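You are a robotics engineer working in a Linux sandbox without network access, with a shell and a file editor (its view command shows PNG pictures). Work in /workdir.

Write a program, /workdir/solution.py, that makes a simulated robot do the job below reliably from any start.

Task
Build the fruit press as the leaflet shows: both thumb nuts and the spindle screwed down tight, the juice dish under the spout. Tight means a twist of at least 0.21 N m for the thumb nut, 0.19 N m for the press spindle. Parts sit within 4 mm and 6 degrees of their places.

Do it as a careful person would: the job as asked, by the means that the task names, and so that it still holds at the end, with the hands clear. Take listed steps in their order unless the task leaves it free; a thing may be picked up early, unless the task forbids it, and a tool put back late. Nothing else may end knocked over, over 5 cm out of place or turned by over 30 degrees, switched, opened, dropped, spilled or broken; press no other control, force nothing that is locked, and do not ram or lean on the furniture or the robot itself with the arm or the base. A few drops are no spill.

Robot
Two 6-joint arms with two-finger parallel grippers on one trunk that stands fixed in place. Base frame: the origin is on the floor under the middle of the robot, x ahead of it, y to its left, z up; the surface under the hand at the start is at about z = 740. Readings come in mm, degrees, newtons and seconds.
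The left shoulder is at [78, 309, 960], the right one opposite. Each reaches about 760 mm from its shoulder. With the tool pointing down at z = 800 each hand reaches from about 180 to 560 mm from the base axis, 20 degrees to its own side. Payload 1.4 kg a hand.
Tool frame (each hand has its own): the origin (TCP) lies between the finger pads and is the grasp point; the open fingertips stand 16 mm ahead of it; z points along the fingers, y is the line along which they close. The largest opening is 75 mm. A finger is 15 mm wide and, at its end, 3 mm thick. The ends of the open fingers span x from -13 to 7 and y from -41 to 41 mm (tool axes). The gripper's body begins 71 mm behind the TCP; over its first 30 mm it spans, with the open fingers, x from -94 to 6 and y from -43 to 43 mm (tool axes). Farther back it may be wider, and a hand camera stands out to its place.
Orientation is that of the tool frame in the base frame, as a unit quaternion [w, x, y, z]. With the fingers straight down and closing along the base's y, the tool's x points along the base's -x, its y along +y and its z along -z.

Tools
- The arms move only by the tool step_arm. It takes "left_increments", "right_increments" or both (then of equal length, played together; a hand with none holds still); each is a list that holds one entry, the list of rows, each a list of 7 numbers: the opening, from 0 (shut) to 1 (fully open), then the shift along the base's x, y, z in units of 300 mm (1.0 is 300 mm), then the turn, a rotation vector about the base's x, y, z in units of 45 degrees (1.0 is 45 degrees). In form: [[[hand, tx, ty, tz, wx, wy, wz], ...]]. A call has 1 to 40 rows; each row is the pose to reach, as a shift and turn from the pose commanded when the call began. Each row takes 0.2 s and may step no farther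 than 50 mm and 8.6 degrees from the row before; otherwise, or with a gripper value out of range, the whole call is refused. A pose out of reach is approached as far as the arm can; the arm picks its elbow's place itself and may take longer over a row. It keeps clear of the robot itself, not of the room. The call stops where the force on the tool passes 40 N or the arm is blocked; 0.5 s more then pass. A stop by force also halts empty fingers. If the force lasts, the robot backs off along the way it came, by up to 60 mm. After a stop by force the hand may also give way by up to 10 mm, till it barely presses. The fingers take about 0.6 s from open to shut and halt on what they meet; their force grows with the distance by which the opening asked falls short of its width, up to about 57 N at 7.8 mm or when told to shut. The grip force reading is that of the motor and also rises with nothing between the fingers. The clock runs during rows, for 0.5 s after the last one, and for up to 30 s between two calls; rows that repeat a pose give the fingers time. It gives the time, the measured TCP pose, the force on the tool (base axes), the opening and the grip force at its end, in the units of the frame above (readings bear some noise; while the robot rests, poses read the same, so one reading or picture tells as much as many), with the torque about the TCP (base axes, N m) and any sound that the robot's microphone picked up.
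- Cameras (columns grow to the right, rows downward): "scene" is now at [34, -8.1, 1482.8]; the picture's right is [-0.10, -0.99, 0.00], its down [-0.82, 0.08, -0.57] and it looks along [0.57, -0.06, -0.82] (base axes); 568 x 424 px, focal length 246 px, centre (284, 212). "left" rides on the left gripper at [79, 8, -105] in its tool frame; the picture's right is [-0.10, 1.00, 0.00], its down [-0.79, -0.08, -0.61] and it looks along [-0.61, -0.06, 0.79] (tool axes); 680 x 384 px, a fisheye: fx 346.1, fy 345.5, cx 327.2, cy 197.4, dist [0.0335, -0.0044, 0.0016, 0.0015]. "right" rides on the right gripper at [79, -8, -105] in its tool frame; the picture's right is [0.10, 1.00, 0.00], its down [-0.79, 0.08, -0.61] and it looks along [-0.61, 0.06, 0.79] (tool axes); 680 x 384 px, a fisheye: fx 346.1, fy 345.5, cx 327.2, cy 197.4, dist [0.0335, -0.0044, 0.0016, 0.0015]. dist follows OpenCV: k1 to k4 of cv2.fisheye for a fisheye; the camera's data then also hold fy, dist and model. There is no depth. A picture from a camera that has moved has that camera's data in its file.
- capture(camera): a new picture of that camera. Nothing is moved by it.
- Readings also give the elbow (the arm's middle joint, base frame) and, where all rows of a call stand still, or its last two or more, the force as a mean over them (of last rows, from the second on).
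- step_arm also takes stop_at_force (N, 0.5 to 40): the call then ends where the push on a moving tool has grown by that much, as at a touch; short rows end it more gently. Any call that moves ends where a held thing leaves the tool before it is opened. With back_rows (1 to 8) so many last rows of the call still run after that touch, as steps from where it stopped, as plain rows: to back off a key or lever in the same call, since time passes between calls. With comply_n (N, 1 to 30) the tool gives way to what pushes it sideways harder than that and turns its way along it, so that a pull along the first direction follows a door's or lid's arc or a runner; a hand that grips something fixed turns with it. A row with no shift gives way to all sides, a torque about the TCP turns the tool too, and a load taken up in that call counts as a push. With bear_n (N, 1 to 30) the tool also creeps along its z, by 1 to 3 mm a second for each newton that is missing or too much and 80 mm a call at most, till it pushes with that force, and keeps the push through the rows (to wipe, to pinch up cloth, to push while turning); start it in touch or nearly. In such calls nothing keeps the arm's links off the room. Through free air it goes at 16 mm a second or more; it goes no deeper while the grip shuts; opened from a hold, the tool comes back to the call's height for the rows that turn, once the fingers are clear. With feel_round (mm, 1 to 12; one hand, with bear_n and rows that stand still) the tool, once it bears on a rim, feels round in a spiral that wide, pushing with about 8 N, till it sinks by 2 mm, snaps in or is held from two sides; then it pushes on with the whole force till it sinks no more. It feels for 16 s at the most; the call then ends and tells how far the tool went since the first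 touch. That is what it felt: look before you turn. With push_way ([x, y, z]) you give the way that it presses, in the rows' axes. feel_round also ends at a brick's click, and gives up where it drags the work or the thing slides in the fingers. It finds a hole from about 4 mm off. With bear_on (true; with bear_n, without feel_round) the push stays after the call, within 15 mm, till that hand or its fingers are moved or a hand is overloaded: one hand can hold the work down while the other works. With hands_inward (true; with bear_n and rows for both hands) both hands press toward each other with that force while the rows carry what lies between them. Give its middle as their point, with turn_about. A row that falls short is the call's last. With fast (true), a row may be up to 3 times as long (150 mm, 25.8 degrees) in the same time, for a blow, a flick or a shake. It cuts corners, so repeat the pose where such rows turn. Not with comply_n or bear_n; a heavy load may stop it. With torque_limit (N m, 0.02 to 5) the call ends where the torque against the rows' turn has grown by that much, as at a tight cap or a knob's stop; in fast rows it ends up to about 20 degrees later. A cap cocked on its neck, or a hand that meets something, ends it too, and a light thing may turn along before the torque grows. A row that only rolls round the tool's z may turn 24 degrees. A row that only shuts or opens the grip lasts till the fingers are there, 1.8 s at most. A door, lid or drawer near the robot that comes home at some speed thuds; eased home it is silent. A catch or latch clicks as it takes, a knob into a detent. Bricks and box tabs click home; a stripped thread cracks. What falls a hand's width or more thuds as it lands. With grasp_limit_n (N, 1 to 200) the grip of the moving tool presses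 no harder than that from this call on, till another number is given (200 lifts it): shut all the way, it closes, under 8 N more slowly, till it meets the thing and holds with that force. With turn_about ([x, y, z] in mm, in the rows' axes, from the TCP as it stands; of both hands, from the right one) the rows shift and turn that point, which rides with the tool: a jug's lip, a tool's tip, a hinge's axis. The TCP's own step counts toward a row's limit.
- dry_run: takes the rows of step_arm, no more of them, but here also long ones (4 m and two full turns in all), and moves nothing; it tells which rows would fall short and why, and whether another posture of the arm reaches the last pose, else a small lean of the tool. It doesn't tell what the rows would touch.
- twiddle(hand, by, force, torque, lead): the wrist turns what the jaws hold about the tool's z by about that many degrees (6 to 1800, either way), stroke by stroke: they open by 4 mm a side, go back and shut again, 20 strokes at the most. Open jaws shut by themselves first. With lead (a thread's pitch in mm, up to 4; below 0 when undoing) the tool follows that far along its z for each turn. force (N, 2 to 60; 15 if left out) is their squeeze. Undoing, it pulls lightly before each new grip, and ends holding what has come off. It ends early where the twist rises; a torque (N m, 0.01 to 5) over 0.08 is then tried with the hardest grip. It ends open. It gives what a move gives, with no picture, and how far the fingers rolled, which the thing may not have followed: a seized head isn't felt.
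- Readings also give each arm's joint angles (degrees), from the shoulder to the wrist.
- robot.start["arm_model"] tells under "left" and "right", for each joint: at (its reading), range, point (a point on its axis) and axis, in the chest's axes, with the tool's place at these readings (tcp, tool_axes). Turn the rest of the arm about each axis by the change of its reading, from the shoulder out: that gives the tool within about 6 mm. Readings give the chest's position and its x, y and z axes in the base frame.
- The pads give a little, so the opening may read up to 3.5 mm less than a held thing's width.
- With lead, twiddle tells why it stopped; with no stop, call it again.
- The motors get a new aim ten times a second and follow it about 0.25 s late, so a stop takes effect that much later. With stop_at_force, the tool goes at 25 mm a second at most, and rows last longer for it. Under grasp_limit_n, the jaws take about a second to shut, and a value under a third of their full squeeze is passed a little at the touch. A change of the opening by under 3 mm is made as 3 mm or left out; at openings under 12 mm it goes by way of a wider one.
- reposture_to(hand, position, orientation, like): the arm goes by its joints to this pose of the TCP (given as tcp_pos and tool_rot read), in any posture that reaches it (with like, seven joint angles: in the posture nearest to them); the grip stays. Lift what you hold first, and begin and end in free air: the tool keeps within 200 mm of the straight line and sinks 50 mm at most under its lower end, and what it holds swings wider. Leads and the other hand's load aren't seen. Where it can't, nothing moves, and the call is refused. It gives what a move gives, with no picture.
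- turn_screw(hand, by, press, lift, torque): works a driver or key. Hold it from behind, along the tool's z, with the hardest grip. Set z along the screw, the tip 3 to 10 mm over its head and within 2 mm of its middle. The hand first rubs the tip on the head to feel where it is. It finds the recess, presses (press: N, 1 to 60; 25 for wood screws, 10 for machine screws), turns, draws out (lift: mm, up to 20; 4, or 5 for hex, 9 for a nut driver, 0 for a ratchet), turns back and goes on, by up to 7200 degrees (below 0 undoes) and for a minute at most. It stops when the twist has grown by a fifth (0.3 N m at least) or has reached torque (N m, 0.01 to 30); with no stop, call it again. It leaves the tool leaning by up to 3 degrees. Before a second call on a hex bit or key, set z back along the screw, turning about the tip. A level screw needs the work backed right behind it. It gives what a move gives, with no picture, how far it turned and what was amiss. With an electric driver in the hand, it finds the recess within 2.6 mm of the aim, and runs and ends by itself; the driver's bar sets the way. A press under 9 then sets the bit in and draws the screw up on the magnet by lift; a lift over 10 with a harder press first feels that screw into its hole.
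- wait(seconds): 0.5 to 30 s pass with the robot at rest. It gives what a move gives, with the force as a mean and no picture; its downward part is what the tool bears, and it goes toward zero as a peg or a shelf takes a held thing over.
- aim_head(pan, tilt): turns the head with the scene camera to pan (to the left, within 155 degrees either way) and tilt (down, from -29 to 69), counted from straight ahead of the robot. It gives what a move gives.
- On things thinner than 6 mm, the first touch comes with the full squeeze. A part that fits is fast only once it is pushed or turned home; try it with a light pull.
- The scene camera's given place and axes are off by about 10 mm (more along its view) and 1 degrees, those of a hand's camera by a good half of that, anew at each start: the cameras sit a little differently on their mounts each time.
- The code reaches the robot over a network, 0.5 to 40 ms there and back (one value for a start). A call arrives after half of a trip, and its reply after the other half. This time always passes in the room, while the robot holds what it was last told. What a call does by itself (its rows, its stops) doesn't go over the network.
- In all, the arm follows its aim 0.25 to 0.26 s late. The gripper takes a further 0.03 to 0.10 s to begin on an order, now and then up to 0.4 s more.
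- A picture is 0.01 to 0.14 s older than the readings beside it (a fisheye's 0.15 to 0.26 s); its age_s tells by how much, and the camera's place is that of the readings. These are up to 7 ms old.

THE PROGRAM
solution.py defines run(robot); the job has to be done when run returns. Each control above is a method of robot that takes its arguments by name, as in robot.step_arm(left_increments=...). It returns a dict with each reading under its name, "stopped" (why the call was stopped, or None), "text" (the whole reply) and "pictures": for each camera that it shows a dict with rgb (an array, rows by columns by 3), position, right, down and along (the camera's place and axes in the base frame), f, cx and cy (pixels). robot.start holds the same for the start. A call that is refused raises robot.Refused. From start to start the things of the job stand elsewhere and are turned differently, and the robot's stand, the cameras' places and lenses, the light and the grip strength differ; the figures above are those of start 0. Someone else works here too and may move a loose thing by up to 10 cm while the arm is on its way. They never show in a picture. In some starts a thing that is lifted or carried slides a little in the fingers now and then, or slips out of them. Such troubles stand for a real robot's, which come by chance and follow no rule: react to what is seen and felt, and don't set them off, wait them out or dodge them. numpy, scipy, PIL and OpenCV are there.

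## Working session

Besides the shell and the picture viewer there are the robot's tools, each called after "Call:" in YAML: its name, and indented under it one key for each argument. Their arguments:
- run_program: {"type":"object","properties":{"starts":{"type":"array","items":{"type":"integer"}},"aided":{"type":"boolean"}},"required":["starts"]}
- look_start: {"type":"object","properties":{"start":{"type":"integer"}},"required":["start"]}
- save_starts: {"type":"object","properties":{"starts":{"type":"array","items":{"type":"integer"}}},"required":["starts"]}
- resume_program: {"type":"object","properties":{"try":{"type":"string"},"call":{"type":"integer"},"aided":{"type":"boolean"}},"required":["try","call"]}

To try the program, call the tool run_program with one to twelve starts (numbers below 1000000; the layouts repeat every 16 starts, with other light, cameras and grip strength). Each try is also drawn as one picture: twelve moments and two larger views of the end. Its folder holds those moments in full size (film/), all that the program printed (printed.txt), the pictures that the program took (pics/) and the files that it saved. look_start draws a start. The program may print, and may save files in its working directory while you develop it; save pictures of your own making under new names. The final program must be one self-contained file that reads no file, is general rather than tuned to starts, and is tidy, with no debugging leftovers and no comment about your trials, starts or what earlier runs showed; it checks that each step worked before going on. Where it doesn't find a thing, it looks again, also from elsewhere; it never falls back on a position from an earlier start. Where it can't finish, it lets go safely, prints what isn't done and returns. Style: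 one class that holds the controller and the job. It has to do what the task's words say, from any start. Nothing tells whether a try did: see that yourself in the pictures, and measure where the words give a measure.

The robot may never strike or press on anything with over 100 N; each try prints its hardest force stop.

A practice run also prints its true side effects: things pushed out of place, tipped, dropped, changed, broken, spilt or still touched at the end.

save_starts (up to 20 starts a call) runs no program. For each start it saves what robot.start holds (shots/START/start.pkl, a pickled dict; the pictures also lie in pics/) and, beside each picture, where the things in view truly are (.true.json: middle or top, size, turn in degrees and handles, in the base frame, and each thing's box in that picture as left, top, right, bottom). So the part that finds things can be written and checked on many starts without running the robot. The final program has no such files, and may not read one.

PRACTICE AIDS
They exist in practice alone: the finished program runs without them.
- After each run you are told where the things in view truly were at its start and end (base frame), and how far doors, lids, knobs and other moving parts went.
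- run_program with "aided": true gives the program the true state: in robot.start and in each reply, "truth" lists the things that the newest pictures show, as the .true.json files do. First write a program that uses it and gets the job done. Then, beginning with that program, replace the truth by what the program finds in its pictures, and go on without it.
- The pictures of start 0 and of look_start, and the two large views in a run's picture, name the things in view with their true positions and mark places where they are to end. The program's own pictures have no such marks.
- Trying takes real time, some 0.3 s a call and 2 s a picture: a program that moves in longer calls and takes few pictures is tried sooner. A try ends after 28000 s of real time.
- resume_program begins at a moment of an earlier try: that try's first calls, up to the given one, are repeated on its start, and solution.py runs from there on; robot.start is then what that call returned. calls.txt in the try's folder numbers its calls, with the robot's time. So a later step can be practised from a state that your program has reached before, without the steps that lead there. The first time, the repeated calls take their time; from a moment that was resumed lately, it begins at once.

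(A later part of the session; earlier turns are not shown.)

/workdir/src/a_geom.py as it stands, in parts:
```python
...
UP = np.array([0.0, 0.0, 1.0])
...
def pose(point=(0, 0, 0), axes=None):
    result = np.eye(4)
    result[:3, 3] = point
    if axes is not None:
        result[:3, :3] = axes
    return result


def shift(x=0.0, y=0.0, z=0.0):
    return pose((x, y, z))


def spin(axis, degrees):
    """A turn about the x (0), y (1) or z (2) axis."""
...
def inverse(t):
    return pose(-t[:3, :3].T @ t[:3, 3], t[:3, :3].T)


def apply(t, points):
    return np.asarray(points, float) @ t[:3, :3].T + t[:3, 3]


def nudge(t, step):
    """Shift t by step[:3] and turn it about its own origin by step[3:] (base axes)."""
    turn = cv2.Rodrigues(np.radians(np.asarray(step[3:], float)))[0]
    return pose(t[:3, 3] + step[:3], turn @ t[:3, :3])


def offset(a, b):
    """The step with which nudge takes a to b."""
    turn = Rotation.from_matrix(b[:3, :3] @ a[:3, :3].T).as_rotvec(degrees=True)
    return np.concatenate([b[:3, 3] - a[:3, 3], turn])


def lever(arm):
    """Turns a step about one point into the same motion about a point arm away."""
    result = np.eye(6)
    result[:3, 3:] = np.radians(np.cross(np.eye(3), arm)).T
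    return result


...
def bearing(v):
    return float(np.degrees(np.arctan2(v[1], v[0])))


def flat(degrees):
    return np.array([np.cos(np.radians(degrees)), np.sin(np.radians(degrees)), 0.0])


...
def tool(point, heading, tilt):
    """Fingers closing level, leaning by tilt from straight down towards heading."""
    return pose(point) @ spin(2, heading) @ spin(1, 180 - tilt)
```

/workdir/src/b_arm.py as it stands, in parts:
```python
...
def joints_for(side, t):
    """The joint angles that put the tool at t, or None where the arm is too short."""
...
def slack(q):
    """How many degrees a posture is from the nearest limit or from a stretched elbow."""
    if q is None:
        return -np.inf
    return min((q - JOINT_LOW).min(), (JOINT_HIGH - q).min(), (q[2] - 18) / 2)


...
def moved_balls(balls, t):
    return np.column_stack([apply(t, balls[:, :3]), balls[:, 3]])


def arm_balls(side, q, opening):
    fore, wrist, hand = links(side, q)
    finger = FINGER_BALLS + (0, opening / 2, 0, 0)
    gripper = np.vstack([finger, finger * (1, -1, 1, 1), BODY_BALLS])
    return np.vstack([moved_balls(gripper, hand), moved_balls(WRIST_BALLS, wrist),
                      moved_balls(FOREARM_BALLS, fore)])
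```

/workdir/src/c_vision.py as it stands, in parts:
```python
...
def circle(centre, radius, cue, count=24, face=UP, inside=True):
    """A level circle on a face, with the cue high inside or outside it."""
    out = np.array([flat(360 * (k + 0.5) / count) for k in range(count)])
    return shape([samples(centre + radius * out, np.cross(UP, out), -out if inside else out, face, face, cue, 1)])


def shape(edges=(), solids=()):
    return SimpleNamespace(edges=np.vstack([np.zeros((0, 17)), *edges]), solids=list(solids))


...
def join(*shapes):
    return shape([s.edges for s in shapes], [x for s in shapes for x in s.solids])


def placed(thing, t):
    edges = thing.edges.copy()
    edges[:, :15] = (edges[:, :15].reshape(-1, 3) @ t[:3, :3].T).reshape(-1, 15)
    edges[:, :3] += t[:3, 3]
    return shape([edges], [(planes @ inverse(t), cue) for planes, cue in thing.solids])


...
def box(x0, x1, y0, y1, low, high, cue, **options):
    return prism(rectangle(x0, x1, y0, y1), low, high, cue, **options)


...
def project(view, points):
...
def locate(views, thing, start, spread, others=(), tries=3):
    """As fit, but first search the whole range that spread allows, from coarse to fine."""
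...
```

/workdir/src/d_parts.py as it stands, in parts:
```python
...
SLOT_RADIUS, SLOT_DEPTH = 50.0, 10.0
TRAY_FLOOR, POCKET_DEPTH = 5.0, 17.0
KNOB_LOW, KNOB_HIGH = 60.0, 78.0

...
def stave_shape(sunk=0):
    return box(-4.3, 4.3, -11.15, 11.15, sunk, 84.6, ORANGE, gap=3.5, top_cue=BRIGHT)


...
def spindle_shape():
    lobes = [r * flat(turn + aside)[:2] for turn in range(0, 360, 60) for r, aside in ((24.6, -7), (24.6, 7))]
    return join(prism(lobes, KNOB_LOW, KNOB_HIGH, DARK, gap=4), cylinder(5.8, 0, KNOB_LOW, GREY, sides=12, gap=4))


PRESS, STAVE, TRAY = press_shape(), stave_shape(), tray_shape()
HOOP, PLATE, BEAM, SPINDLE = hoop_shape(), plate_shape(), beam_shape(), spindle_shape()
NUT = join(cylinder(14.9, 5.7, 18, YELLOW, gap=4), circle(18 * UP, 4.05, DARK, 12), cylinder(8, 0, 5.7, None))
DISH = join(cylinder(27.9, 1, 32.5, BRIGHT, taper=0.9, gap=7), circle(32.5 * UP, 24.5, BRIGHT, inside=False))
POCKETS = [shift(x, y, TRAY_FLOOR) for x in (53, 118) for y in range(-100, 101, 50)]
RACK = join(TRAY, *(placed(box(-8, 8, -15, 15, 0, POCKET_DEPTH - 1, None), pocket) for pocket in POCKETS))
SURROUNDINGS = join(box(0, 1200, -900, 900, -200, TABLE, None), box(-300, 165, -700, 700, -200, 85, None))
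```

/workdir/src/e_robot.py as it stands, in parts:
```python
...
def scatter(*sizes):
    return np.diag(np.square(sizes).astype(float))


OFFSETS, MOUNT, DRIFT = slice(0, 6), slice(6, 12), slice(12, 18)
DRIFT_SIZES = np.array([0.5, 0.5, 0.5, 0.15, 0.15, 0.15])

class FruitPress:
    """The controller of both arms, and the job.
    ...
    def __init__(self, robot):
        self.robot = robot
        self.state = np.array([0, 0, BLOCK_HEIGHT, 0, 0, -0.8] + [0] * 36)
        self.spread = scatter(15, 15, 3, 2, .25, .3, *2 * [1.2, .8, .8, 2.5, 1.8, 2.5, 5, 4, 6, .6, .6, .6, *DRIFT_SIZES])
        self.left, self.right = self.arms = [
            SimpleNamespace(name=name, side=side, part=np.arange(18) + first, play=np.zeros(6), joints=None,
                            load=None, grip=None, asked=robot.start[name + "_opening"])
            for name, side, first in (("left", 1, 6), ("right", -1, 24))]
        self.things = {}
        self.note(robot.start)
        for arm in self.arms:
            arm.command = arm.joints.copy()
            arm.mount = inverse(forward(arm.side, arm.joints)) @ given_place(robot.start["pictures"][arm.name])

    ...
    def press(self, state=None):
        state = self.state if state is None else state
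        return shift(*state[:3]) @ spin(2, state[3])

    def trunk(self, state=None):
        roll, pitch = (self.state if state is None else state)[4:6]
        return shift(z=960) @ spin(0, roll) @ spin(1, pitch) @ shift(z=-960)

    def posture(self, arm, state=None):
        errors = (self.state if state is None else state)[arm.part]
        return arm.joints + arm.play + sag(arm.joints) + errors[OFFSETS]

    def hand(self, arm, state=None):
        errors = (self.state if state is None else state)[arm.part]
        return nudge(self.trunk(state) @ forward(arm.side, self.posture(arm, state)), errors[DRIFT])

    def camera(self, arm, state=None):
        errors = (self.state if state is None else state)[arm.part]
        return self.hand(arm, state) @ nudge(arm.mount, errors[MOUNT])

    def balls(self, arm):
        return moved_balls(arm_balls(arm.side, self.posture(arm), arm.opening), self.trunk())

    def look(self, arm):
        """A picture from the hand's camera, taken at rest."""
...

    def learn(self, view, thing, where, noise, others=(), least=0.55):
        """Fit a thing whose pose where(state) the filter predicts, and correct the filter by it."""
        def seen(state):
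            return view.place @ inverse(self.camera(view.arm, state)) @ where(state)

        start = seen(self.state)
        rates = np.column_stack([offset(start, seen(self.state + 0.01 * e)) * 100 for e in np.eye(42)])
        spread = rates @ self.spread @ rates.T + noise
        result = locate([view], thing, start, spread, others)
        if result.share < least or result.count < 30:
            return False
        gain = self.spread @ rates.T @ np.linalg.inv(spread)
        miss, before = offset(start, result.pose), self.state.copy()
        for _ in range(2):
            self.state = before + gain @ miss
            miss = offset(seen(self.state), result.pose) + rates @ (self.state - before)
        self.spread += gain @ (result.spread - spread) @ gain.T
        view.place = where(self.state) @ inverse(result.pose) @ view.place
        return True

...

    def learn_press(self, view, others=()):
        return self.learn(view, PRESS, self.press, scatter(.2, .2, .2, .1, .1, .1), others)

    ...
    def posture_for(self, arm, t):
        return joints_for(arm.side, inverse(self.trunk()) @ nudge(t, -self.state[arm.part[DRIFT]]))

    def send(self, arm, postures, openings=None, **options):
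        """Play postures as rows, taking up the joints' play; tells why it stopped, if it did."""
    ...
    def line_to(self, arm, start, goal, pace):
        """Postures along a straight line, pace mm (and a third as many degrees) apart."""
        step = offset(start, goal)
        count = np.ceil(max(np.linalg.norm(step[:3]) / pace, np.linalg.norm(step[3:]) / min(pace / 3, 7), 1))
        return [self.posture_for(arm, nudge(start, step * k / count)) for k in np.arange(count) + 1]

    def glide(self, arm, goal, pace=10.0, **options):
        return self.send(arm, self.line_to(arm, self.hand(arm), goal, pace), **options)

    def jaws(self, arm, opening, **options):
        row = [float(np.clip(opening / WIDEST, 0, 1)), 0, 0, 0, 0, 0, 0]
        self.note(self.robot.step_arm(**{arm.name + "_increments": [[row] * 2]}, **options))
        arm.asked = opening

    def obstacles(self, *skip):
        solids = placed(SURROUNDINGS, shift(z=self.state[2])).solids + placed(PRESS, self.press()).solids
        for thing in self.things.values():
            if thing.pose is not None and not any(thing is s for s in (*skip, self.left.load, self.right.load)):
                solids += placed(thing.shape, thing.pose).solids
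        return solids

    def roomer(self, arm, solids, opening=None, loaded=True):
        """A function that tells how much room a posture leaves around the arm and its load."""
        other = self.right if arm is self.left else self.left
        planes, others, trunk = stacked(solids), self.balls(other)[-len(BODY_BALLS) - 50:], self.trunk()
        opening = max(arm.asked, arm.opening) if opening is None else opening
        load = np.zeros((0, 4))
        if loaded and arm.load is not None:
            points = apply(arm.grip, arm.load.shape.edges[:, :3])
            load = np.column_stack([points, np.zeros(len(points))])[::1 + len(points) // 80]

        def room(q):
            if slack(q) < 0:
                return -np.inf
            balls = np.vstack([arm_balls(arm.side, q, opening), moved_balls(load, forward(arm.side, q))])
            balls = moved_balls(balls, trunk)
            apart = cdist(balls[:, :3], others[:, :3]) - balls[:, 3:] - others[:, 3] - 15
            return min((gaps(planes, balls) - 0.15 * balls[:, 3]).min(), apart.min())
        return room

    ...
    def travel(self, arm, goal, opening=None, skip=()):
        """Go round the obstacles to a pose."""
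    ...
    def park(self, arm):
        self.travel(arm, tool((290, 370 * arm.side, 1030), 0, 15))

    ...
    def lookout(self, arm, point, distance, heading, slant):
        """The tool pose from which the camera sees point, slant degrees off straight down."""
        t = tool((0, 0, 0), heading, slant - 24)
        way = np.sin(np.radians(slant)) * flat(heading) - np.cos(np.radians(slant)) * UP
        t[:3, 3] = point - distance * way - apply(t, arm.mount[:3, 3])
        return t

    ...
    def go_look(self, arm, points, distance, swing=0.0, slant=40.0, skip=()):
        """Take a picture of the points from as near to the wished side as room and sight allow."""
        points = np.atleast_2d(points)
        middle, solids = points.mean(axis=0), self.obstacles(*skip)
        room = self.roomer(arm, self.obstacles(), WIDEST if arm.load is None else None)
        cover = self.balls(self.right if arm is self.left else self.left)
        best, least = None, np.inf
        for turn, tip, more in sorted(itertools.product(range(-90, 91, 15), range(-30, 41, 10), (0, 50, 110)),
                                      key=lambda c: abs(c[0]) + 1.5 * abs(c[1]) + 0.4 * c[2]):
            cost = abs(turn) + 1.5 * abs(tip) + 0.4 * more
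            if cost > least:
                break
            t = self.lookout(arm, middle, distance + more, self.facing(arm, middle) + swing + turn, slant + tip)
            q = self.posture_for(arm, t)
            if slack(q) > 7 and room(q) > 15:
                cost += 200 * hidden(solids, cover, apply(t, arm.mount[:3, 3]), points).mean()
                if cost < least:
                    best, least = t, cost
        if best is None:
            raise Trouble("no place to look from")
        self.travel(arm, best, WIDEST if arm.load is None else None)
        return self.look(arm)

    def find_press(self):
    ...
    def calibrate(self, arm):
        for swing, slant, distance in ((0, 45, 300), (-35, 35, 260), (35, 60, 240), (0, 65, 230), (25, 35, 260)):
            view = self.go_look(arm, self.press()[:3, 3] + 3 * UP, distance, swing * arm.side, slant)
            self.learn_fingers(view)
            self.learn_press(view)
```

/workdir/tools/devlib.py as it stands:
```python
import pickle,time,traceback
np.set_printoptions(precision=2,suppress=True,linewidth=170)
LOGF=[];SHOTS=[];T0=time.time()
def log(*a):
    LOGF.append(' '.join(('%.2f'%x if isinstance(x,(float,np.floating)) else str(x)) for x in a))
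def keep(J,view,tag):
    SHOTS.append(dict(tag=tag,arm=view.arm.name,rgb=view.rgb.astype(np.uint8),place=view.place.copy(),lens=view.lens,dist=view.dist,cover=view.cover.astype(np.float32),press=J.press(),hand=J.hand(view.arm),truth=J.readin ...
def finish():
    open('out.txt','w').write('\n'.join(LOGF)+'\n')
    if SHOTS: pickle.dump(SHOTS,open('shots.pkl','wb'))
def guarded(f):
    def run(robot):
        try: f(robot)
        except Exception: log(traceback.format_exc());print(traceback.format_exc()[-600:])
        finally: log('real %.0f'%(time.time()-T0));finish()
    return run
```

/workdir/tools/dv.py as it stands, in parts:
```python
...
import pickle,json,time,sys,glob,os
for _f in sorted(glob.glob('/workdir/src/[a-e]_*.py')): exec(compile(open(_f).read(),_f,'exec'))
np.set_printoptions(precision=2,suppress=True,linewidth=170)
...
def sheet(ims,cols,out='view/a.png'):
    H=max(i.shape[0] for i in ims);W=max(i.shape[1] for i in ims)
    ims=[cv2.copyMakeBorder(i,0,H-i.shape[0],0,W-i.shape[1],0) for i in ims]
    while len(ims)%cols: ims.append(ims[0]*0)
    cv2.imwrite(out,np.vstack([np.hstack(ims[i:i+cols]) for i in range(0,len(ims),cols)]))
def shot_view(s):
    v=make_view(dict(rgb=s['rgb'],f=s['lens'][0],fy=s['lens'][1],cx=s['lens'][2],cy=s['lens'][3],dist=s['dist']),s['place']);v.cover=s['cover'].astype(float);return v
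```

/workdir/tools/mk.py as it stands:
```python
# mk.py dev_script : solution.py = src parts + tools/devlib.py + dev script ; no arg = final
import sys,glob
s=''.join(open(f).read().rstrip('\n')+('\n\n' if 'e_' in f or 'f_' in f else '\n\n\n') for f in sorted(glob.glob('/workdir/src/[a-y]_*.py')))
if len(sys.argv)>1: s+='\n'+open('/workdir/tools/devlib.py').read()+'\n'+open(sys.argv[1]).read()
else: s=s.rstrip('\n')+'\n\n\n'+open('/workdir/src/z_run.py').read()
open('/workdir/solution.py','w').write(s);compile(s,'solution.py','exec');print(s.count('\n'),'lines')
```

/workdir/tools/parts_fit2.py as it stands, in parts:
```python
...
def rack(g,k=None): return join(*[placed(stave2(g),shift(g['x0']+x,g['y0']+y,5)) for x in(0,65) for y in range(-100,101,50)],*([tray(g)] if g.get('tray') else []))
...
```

View /workdir/view/a.png

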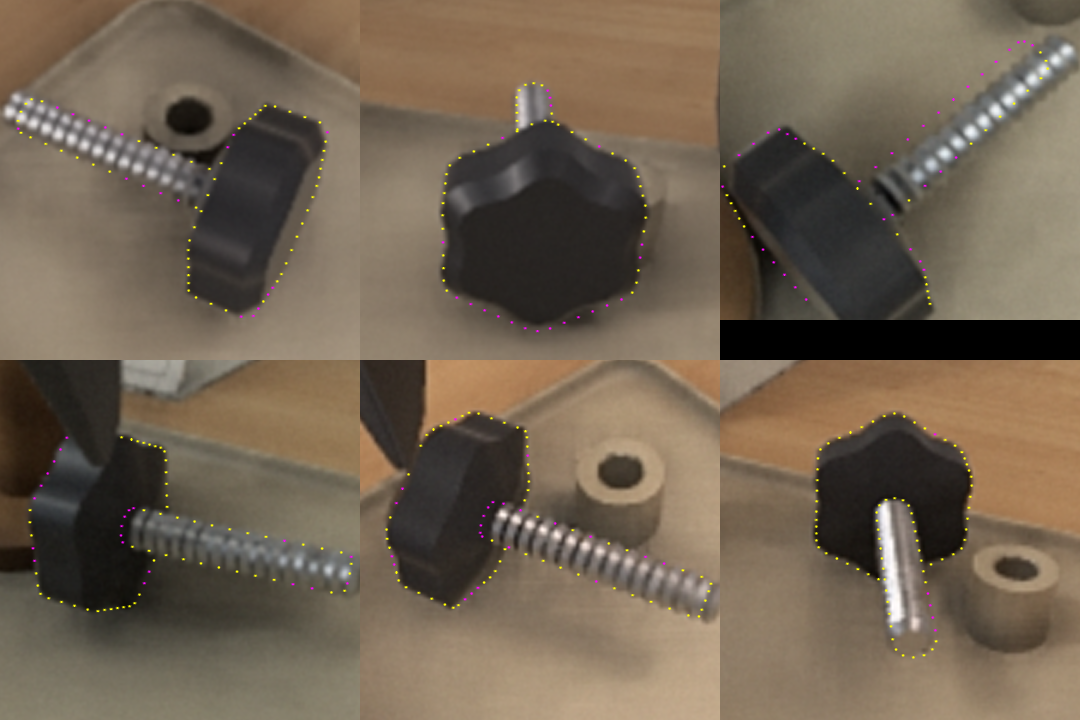

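```bash
cd /workdir && python - <<'E'
p='src/d_parts.py';s=open(p).read()
s=s.replace("lobes = [r * flat(turn + aside)[:2] for turn in range(0, 360, 60) for r, aside in ((24.6, -7), (24.6, 7))]","lobes = [26 * flat(turn + aside)[:2] for turn in range(0, 360, 60) for aside in (-4, 4)]")
s=s.replace("KNOB_LOW, KNOB_HIGH = 60.0, 78.0","KNOB_LOW, KNOB_HIGH = 68.0, 84.0")
open(p,'w').write(s)
p='src/e_robot.py';s=open(p).read()
s=s.replace('''OFFSETS, MOUNT, DRIFT = slice(0, 6), slice(6, 12), slice(12, 18)
''','''def new_thing(name, model, where=None):
    """A thing lies at pose, or, once it is part of the press, at seat in the press's frame."""
    return SimpleNamespace(name=name, shape=model, pose=where, seat=None)


OFFSETS, MOUNT, DRIFT, GRIP = slice(0, 6), slice(6, 12), slice(12, 18), slice(42, 48)
''')
s=s.replace("+ [0] * 36)","+ [0] * 42)")
s=s.replace("        self.spread = scatter(15, 15, 3, 2, .25, .3, *2 * [1.2, .8, .8, 2.5, 1.8, 2.5, 5, 4, 6, .6, .6, .6, *DRIFT_SIZES])",
"""        doubts = [1.2, .8, .8, 2.5, 1.8, 2.5, 5, 4, 6, .6, .6, .6, *DRIFT_SIZES]
        self.spread = scatter(15, 15, 3, 2, .25, .3, *doubts, *doubts, *[1] * 6)""")
s=s.replace("np.eye(42)","np.eye(48)").replace("self.things = {}","self.things = []")
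s=s.replace('''    def balls(self, arm):''','''    def grip(self, arm, state=None):
        """The pose of the held thing in the tool's frame."""
        return nudge(arm.grip, (self.state if state is None else state)[GRIP])

    def held(self, arm, state=None):
        return self.hand(arm, state) @ self.grip(arm, state)

    def where(self, thing):
        for arm in self.arms:
            if arm.load is thing:
                return self.held(arm)
        return thing.pose if thing.seat is None else self.press() @ thing.seat

    def other(self, arm):
        return self.right if arm is self.left else self.left

    def solids(self, *skip):
        known = [t for t in self.things if t.pose is not None and not any(t is s for s in skip)]
        return [s for thing in known for s in placed(shape((), thing.shape.solids), self.where(thing)).solids]

    def balls(self, arm):''')
a=s.index('    def obstacles(');b=s.index('    def roomer')
s=s[:a]+'''    def obstacles(self, *skip):
        return (placed(SURROUNDINGS, shift(z=self.state[2])).solids + placed(PRESS, self.press()).solids
                + self.solids(*skip, self.left.load, self.right.load))

'''+s[b:]
s=s.replace("        other = self.right if arm is self.left else self.left\n","").replace("self.balls(other)[-len","self.balls(self.other(arm))[-len")
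s=s.replace("self.balls(self.right if arm is self.left else self.left)","self.balls(self.other(arm))")
s=s.replace("points = apply(arm.grip, arm.load","points = apply(self.grip(arm), arm.load")
s=s.replace("noise, others=(), least=0.55):","noise, others=(), least=0.55, count=30):").replace("result.count < 30:","result.count < count:")
s=s.replace("        result = locate([view], thing, start, spread, others)\n","        result = self.last_fit = locate([view], thing, start, spread, others)\n")
s=s.replace('''    def learn_press(self, view, others=()):
        return self.learn(view, PRESS, self.press, scatter(.2, .2, .2, .1, .1, .1), others)''','''    def learn_press(self, view):
        return self.learn(view, PRESS, self.press, scatter(.2, .2, .2, .1, .1, .1), self.solids())''')
s=s.replace('''        view.place = where(self.state) @ inverse(result.pose) @ view.place
''','''        view.place = self.camera(view.arm)
''')
open(p,'w').write(s)
E
cat > src/f_hands.py <<'E'
    # -- taking and placing -----------------------------------------------------------------------
    def merit(self, arm, room, poses):
        """How comfortable a series of tool poses is; below zero it cannot be done."""
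        postures = [self.posture_for(arm, t) for t in poses]
        ease = min(slack(q) for q in postures) - 2
        return ease if ease < 0 else min(ease / 2, 8, *(room(q) for q in postures))

    def way_in(self, t):
        """The tool poses by which the hand comes to a grasp at t: the first gives a view of it."""
        return [shift(z=30) @ t @ shift(z=-30), shift(z=22) @ t @ shift(z=-10), shift(z=10) @ t, t]

    def sight(self, view, thing, spread, model=None, least=0.55):
        """Fit a thing near its known pose, and keep the new pose if it is there."""
        others = placed(PRESS, self.press()).solids + self.solids(thing)
        result = self.last_fit = locate([view], model or thing.shape, self.where(thing), spread, others)
        if result.share < least or result.count < 20:
            return False
        thing.pose = result.pose
        return True

    def hold(self, arm, thing, centred=True):
        """Note that the fingers have shut on a thing."""
        arm.grip, arm.load, thing.seat = inverse(self.hand(arm)) @ self.where(thing), thing, None
        self.state[GRIP], self.spread[GRIP], self.spread[:, GRIP] = 0, 0, 0
        self.doubt_grip(arm, 1.5, 1.0, 1.5, 1.0, 1.5, 1.0)

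    def doubt_grip(self, arm, *sizes):
        carry = lever(self.grip(arm)[:3, 3])
        self.spread[GRIP, GRIP] += carry @ scatter(*sizes) @ carry.T

    def learn_load(self, arm, view):
        others = placed(PRESS, self.press()).solids + self.solids(arm.load)
        return self.learn(view, arm.load.shape, lambda state: self.held(arm, state),
                          scatter(.15, .15, .4, .15, .15, .3), others, least=0.5, count=18)

    def hand_for(self, arm, t):
        """The tool pose that brings the held thing to t."""
        return t @ inverse(self.grip(arm))
E
cat >> tools/devlib.py <<'E'
def truths(robot):
    T=robot.capture(camera='scene')['truth'];return T['things'] if isinstance(T,dict) else T
def dev_things(J,T):
    d=J.press()@shift(-36);b=[t for t in T if t['name']=='press base'][0];S=shift(*(d[:2,3]-b['centre'][:2]),J.state[2]-813)
    M={'beech stave':('stave',STAVE),'steel hoop':('hoop',HOOP),'pressing plate':('plate',PLATE),'cross beam':('beam',BEAM),'juice dish':('dish',DISH),'thumb nut':('nut',NUT)}
    for t in T:
        if t['name'] in M: J.things.append(new_thing(*M[t['name']],S@shift(*t['centre'][:2],t['foot_top_z'][0])@spin(2,t['yaw']+90)))
    st=[t for t in J.things if t.name=='stave'];c=np.mean([t.pose[:3,3] for t in st],0)
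    J.things.append(new_thing('rack',RACK,pose(c,st[0].pose[:3,:3])@shift(-85.5,0,-5)))
    p=J.things[-1].pose[:3,3];q=J.press()[:3,3]
    J.things.append(new_thing('leaflet',box(175,350,-200,200,0,280,None),shift(p[0],q[1],740)))
def state_of(J,a): return 'F',np.array(J.reading[a.name+'_contact_force']),'T',np.array(J.reading[a.name+'_ft_torque']),'w',J.reading[a.name+'_opening'],J.reading[a.name+'_grasp_force']
def save(J,name='state.pkl'):
    r=J.robot;J.robot=None;J.last_fit=None;rd=J.reading;J.reading={k:v for k,v in rd.items() if k!='pictures'};pickle.dump(J.__dict__,open(name,'wb'));J.robot=r
E
cat > dev/st1.py <<'E'
@guarded
def run(robot):
    J=FruitPress(robot);J.find_press();T=truths(robot);dev_things(J,T);L,Rr=J.arms
    J.calibrate(Rr);J.park(Rr);J.calibrate(L);J.things=[];dev_things(J,T)
    log(J.state[:6],J.state[6:].reshape(-1,6))
    staves=[t for t in J.things if t.name=='stave'];rack=[t for t in J.things if t.name=='rack'][0]
    STAND=stave_shape(POCKET_DEPTH)
    v=J.go_look(L,[t.pose[:3,3]+50*UP for t in staves],330,0,35,skip=staves)
    f=locate([v],join(*[placed(STAND,p) for p in POCKETS]),rack.pose,scatter(8,8,1.5,.3,.3,1.5));log('rack',f.share,offset(rack.pose,f.pose));rack.pose=f.pose
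    for t,p in zip(staves,POCKETS): t.pose=rack.pose@p
    for slot in (288,252,72,108):
        best=None;free=[t for t in staves if t.seat is None]
        for hd,tilt in itertools.product((0,90,180,270),(0,10,20,30,40)):
            g=tool((0,0,86),hd,tilt);w=(23 if hd%180==0 else 9)
            room=J.roomer(L,J.obstacles(),w+6)
            m1,seat=max(((J.merit(L,room,[shift(z=z)@J.press()@s@g for z in (3,15,35)]),s) for s in [spin(2,slot)@shift(50,0,-SLOT_DEPTH)@spin(2,k) for k in(0,180)]),key=lambda c:c[0])
            if m1<0: continue
            for t in free:
                m=J.merit(L,J.roomer(L,J.obstacles(t),w+14),J.way_in(t.pose@g)+[shift(z=30)@t.pose@g]);m=min(m,m1)+.1*(m+m1)-.02*tilt
                if best is None or m>best[0]: best=m,t,g,w,seat,hd,tilt
        m,t,g,w,seat,hd,tilt=best;log('== slot',slot,'merit',m,'hd',hd,'tilt',tilt,t.pose[:3,3])
        J.travel(L,J.way_in(t.pose@g)[0],w+14);v=J.look(L);keep(J,v,'pre');p0=t.pose
        ok=J.sight(v,t,scatter(2,2,1,1,1,1.5),STAND);log('sight',ok,J.last_fit.share,offset(p0,t.pose))
        W=J.way_in(t.pose@g);J.send(L,J.line_to(L,J.hand(L),W[1],6)+J.line_to(L,W[1],W[2],4)+J.line_to(L,W[2],W[3],2))
        log('at grasp',offset(W[3],J.hand(L)),*state_of(J,L));J.jaws(L,0,grasp_limit_n=35);log('shut',offset(W[3],J.hand(L)),*state_of(J,L));J.hold(L,t)
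        r=J.glide(L,shift(z=30)@J.hand(L),4);log('lift',r,*state_of(J,L))
        goal=lambda z:shift(z=SLOT_DEPTH+z)@J.press()@seat
        J.travel(L,J.hand_for(L,goal(25)));J.glide(L,J.hand_for(L,goal(7)),3)
        def sd(): 
            f=lambda s:inverse(J.press(s))@J.held(L,s);a=f(J.state);Rm=np.column_stack([offset(a,f(J.state+.01*e))*100 for e in np.eye(48)]);return np.sqrt(np.diag(Rm@J.spread@Rm.T))
        def measure(arms):
            for a in arms:
                v=J.look(a);x=J.learn_press(v);s1=J.last_fit.share,J.last_fit.count;y=J.learn_load(L,v);keep(J,v,'hover');SHOTS[-1]['held']=J.held(L)
                log(' see',a.name,x,*s1,y,J.last_fit.share,J.last_fit.count,'off',offset(goal(0),J.held(L)),'sd',sd()[:3],'grip',J.state[GRIP])
        measure([L])
        pts=apply(goal(0),[(0,0,0),(0,0,10),(0,0,30)])+3*UP
        J.go_look(Rr,pts,230,30,50);measure([Rr])
        via=nudge(J.hand_for(L,goal(4)),[2,2,7,0,0,0]);J.send(L,J.line_to(L,J.hand(L),via,4)+J.line_to(L,via,J.hand_for(L,goal(4)),1.3));measure([L,Rr]);log('hover',*state_of(J,L))
        r=J.send(L,J.line_to(L,J.hand_for(L,goal(4)),J.hand_for(L,goal(-16)),1.5),stop_at_force=14);log('down',r,offset(goal(0),J.held(L)),*state_of(J,L));log(J.reading['text'][:300])
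        measure([L,Rr])
        t.seat=inverse(J.press())@J.held(L)
        if t.seat[2,3]>-3: log('not in');break
        J.jaws(L,w+7);L.load=None;W=J.way_in(J.hand(L));J.send(L,J.line_to(L,W[3],W[2],3)+J.line_to(L,W[2],W[0],8));log('back',offset(W[0],J.hand(L)))
        for a in (L,Rr):
            v=J.look(a);J.learn_press(v);keep(J,v,'after');f=locate([v],stave_shape(SLOT_DEPTH),J.press()@seat,scatter(.3,.3,4,2,2,1),J.solids(t));log(' stands',f.share,offset(J.press()@seat,f.pose))
        J.park(Rr)
E
python tools/mk.py dev/st1.py
```

```text
1052 lines
```

Call:
run_program:
  starts: [4]
  aided: true

```text
start 4: the program ran to its end; ended at 55 s after 48 calls; force stops 0; side effects: none; picture: runs/011_start4/film.png
truly, at the start (base frame, mm): press base middle [407.0, -89.0, 836.0], turned -84.0 degrees; beech stave middle [520.0, 319.0, 787.0], turned -89.0 degrees; beech stave middle [521.0, 269.0, 787.0], turned -89.0 degrees; beech stave middle [522.0, 219.0, 787.0], turned -89.0 degrees; beech stave middle [523.0, 169.0, 787.0], turned -89.0 degrees; beech stave middle [524.0, 119.0, 787.0], turned -89.0 degrees; beech stave middle [455.0, 318.0, 787.0], turned -89.0 degrees; beech stave middle [456.0, 268.0, 787.0], turned -89.0 degrees; beech stave middle [457.0, 218.0, 787.0], turned -89.0 degrees; beech stave middle [458.0, 168.0, 787.0], turned -89.0 degrees; beech stave middle [459.0, 118.0, 787.0], turned -89.0 degrees; steel hoop middle [338.0, 165.0, 752.0], turned -89.0 degrees; pressing plate middle [488.0, -320.0, 789.0], turned -90.0 degrees; cross beam middle [293.0, -390.0, 753.0], turned -90.0 degrees; juice dish middle [345.0, 283.0, 761.0], turned 44.0 degrees; thumb nut middle [395.0, -308.0, 754.0],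 turned 92.0 degrees
truly, at the end (base frame, mm): press base middle [407.0, -89.0, 836.0], turned -84.0 degrees; beech stave middle [520.0, 319.0, 787.0], turned -89.0 degrees; beech stave middle [521.0, 269.0, 787.0], turned -89.0 degrees; beech stave middle [522.0, 219.0, 787.0], turned -89.0 degrees; beech stave middle [523.0, 169.0, 787.0], turned -89.0 degrees; beech stave middle [524.0, 119.0, 787.0], turned -89.0 degrees; beech stave middle [455.0, 318.0, 787.0], turned -89.0 degrees; beech stave middle [456.0, 268.0, 787.0], turned -89.0 degrees; beech stave middle [457.0, 218.0, 787.0], turned -89.0 degrees; beech stave middle [458.0, 168.0, 787.0], turned -89.0 degrees; beech stave middle [459.0, 118.0, 787.0], turned -89.0 degrees; steel hoop middle [338.0, 165.0, 752.0], turned -89.0 degrees; pressing plate middle [488.0, -320.0, 789.0], turned -90.0 degrees; cross beam middle [293.0, -390.0, 753.0], turned -90.0 degrees; juice dish middle [345.0, 283.0, 761.0], turned 44.0 degrees; thumb nut middle [395.0, -308.0, 754.0], turned 92.0 degrees
Traceback (most recent call last):
  File "solution.py", line 988, in run
    try: f(robot)
         ~^^^^^^^
  File "solution.py", line 1027, in run
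    m,t,g,w,seat,hd,tilt=best;log('== slot',slot,'merit',m,'hd',hd,'tilt',tilt,t.pose[:3,3])
    ^^^^^^^^^^^^^^^^^^^^
TypeError: cannot unpack non-iterable NoneType object
```

```bash
cd /workdir && cat runs/011_start4/out.txt | head -12; sed -i "s#glob.glob('/workdir/src/\[a-e\]_\*.py')): exec(compile(open(_f).read(),_f,'exec'))#['x']): exec(compile(''.join(open(f).read()+'\\\\n' for f in sorted(glob.glob('/workdir/src/[a-y]_*.py'))),'src','exec'))#" tools/dv.py && head -4 tools/dv.py && cat > tools/world.py <<'E'
exec(open('/workdir/tools/dv.py').read());exec(open('/workdir/tools/devlib.py').read())
def truth_of(s):
    T={}
    for c in ['scene','right','left']:
        for t in json.load(open(f'/workdir/shots/{s}/pics/000_{c}.true.json'))['things']: T[(t['name'],tuple(t['centre']))]=t
    return list(T.values())
def world(s):
    S=pickle.load(open(f'/workdir/shots/{s}/start.pkl','rb'));J=FruitPress(SimpleNamespace(start=S));T=truth_of(s);b=[t for t in T if t['name']=='press base'][0]
    W=shift(*b['centre'][:2],813)@spin(2,b['yaw']+90)@shift(36);J.state[:4]=[*W[:3,3],bearing(W[:,0])];dev_things(J,T)
    for a in J.arms: a.joints=joints_for(a.side,tool((290,370*a.side,1030),0,15))
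    return J
E
cat > /tmp/t.py <<'E'
exec(open('/workdir/tools/world.py').read())
J=world(4);L=J.left
for slot in(288,252,72,108):
  for hd in(0,90):
    for k in(0,180):
      out=[]
      for tilt in(-20,-10,0,10,20,30,40):
        g=tool((0,0,86),hd,tilt);w=(23 if hd%180==0 else 9);room=J.roomer(L,J.obstacles(),w+6);s=spin(2,slot)@shift(50,0,-SLOT_DEPTH)@spin(2,k)
        q=J.posture_for(L,shift(z=3)@J.press()@s@g);out.append('%5.0f/%5.1f'%(slack(q),room(q) if q is not None else -9))
      print(slot,hd,k,*out)
E
python /tmp/t.py
```

```text
[430.23 -85.61 815.     6.05  -0.    -0.91] [[ 0.44  0.89  0.18  1.86  0.32 -0.93]
 [ 6.68  1.78 -2.66 -0.03  0.07 -0.41]
 [-0.09  0.08 -0.28  0.    0.02 -0.01]
 [-0.29  0.61  0.49  2.23 -0.71 -2.43]
 [-3.37  2.57 -0.44 -0.39 -0.89 -0.12]
 [ 0.01 -0.04 -0.03 -0.01  0.   -0.  ]
 [ 0.    0.    0.    0.    0.    0.  ]]
rack 0.87 [ 1.61  0.05 -1.8   0.04  0.12 -0.12]
Traceback (most recent call last):
  File "solution.py", line 988, in run
    try: f(robot)
         ~^^^^^^^
# dev utilities on top of src/
import pickle,json,time,sys,glob,os
for _f in sorted(['x']): exec(compile(''.join(open(f).read()+'\n' for f in sorted(glob.glob('/workdir/src/[a-y]_*.py'))),'src','exec'))
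np.set_printoptions(precision=2,suppress=True,linewidth=170)
288 0 0  -inf/ -9.0  -inf/ -9.0  -inf/ -9.0  -inf/ -9.0  -inf/ -9.0  -inf/ -9.0    20/ -0.7
288 0 180   -41/ -inf   -41/ -inf  -inf/ -9.0  -inf/ -9.0  -inf/ -9.0  -inf/ -9.0  -inf/ -9.0
288 90 0  -inf/ -9.0  -inf/ -9.0  -inf/ -9.0  -inf/ -9.0  -inf/ -9.0  -inf/ -9.0  -inf/ -9.0
288 90 180  -inf/ -9.0  -inf/ -9.0  -inf/ -9.0  -inf/ -9.0  -inf/ -9.0  -inf/ -9.0  -inf/ -9.0
252 0 0  -inf/ -9.0  -inf/ -9.0  -inf/ -9.0  -inf/ -9.0  -inf/ -9.0  -inf/ -9.0    10/ -0.7
252 0 180    -2/ -inf  -inf/ -9.0  -inf/ -9.0  -inf/ -9.0  -inf/ -9.0  -inf/ -9.0  -inf/ -9.0
252 90 0  -inf/ -9.0  -inf/ -9.0  -inf/ -9.0  -inf/ -9.0  -inf/ -9.0     3/ 16.7    19/ 20.8
252 90 180   -19/ -inf   -20/ -inf  -inf/ -9.0  -inf/ -9.0  -inf/ -9.0  -inf/ -9.0  -inf/ -9.0
72 0 0     9/-10.8     7/-10.3     3/ -6.5  -inf/ -9.0  -inf/ -9.0  -inf/ -9.0  -inf/ -9.0
72 0 180  -inf/ -9.0  -inf/ -9.0  -inf/ -9.0  -inf/ -9.0     7/ 15.8    16/  6.0    22/ -3.0
72 90 0   -29/ -inf   -30/ -inf   -31/ -inf  -inf/ -9.0  -inf/ -9.0  -inf/ -9.0  -inf/ -9.0
72 90 180  -inf/ -9.0  -inf/ -9.0  -inf/ -9.0  -inf/ -9.0    15/ 14.8    26/ 11.6    34/  5.3
108 0 0   -35/ -inf   -36/ -inf   -37/ -inf   -39/ -inf  -inf/ -9.0  -inf/ -9.0  -inf/ -9.0
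108 0 180  -inf/ -9.0  -inf/ -9.0  -inf/ -9.0     7/ 18.5    22/ 15.8    31/  6.0    38/ -3.0
108 90 0    16/ 36.6    13/ 31.0     9/ 17.7    -1/ -inf  -inf/ -9.0  -inf/ -9.0  -inf/ -9.0
108 90 180  -inf/ -9.0  -inf/ -9.0  -inf/ -9.0     6/ 12.8    15/ 13.3    20/ 16.7    23/ 20.8
```

```bash
cd /workdir && cat > dev/handpics.py <<'E'
@guarded
def run(robot):
    J=FruitPress(robot);J.find_press();T=truths(robot);dev_things(J,T);L,Rr=J.arms
    J.calibrate(Rr);J.park(Rr);J.calibrate(L)
    for t in (tool((470,60,1040),0,60),tool((470,40,1040),-20,80)@spin(2,80),tool((470,40,1040),-20,80)@spin(2,-80),tool((430,0,1060),-75,70)):
        J.park(Rr);J.travel(L,t,20)
        c=apply(J.hand(L),(0,0,-85))
        for hd,sl in ((90,90),(60,70)):
            try: J.travel(Rr,J.lookout(Rr,c,300,hd,sl-10))
            except Trouble as e: log(e);continue
            v=J.look(Rr);keep(J,v,'hand');SHOTS[-1].update(q=J.posture(L),trunk=J.trunk(),left=J.hand(L),w=L.opening)
E
python tools/mk.py dev/handpics.py
```

```text
1017 lines
```

Call:
run_program:
  starts: [4]
  aided: true

```text
start 4: the program ran to its end; ended at 106 s after 68 calls; force stops 0; side effects: none; picture: runs/012_start4/film.png
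truly, at the start (base frame, mm): press base middle [407.0, -89.0, 836.0], turned -84.0 degrees; beech stave middle [520.0, 319.0, 787.0], turned -89.0 degrees; beech stave middle [521.0, 269.0, 787.0], turned -89.0 degrees; beech stave middle [522.0, 219.0, 787.0], turned -89.0 degrees; beech stave middle [523.0, 169.0, 787.0], turned -89.0 degrees; beech stave middle [524.0, 119.0, 787.0], turned -89.0 degrees; beech stave middle [455.0, 318.0, 787.0], turned -89.0 degrees; beech stave middle [456.0, 268.0, 787.0], turned -89.0 degrees; beech stave middle [457.0, 218.0, 787.0], turned -89.0 degrees; beech stave middle [458.0, 168.0, 787.0], turned -89.0 degrees; beech stave middle [459.0, 118.0, 787.0], turned -89.0 degrees; steel hoop middle [338.0, 165.0, 752.0], turned -89.0 degrees; pressing plate middle [488.0, -320.0, 789.0], turned -90.0 degrees; cross beam middle [293.0, -390.0, 753.0], turned -90.0 degrees; juice dish middle [345.0, 283.0, 761.0], turned 44.0 degrees; thumb nut middle [395.0, -308.0, 754.0], turned 92.0 degrees
truly, at the end (base frame, mm): press base middle [407.0, -89.0, 836.0], turned -84.0 degrees; beech stave middle [520.0, 319.0, 787.0], turned -89.0 degrees; beech stave middle [521.0, 269.0, 787.0], turned -89.0 degrees; beech stave middle [522.0, 219.0, 787.0], turned -89.0 degrees; beech stave middle [523.0, 169.0, 787.0], turned -89.0 degrees; beech stave middle [524.0, 119.0, 787.0], turned -89.0 degrees; beech stave middle [455.0, 318.0, 787.0], turned -89.0 degrees; beech stave middle [456.0, 268.0, 787.0], turned -89.0 degrees; beech stave middle [457.0, 218.0, 787.0], turned -89.0 degrees; beech stave middle [458.0, 168.0, 787.0], turned -89.0 degrees; beech stave middle [459.0, 118.0, 787.0], turned -89.0 degrees; steel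 hoop middle [338.0, 165.0, 752.0], turned -89.0 degrees; pressing plate middle [488.0, -320.0, 789.0], turned -90.0 degrees; cross beam middle [293.0, -390.0, 753.0], turned -90.0 degrees; juice dish middle [345.0, 283.0, 761.0], turned 44.0 degrees; thumb nut middle [395.0, -308.0, 754.0], turned 92.0 degrees
```

```bash
cd /workdir && cat > tools/handview.py <<'E'
exec(open('/workdir/tools/dv.py').read())
S=pickle.load(open('runs/012_start4/shots.pkl','rb'));ims=[];print(len(S))
for k in eval(sys.argv[1]):
    s=S[k];v=shot_view(s);sc=2;im=cv2.resize((255*(v.rgb[:,:,::-1]/255)**.6).astype(np.uint8),None,fx=sc,fy=sc,interpolation=cv2.INTER_CUBIC).copy()
    B=moved_balls(arm_balls(1,s['q'],s['w']),s['trunk']);M=np.zeros(im.shape[:2],np.uint8)
    for b in B:
        c=project(v,b[:3]);r=b[3]/np.linalg.norm(b[:3]-v.place[:3,3])*v.lens[0]
        cv2.circle(M,tuple(((c+.5)*sc*16).astype(int).tolist()),int(r*sc*16),255,-1,cv2.LINE_8,4)
    im[cv2.morphologyEx(M,cv2.MORPH_GRADIENT,np.ones((2,2),np.uint8))>0]=(0,255,255)
    ims.append(im[::-1,::-1][100:,280:1120].copy())
sheet(ims,2)
E
python tools/handview.py "[0,2,4,6]"
```

```text
6Traceback (most recent call last):
  File "/workdir/tools/handview.py", line 4, in <module>
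    s=S[k];v=shot_view(s);sc=2;im=cv2.resize((255*(v.rgb[:,:,::-1]/255)**.6).astype(np.uint8),None,fx=sc,fy=sc,interpolation=cv2.INTER_CUBIC).copy()
      ~^^^
IndexError: list index out of range
```

View /workdir/view/a.png

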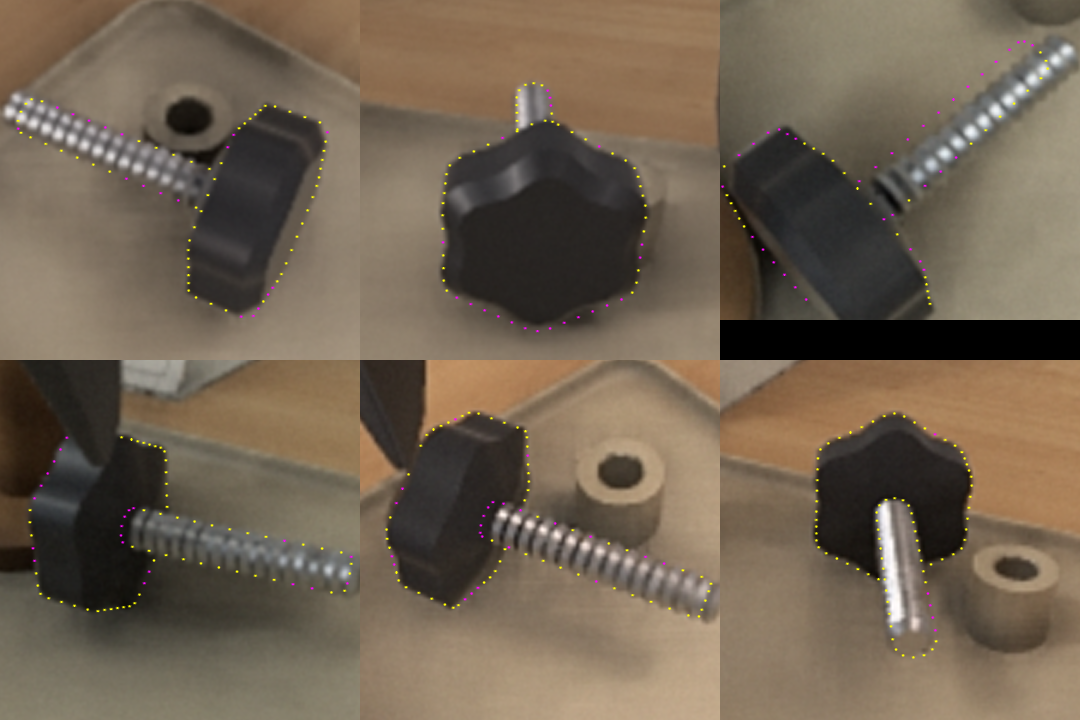

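```bash
cd /workdir && python tools/handview.py "[0,2,3,4]"
```

```text
6
```

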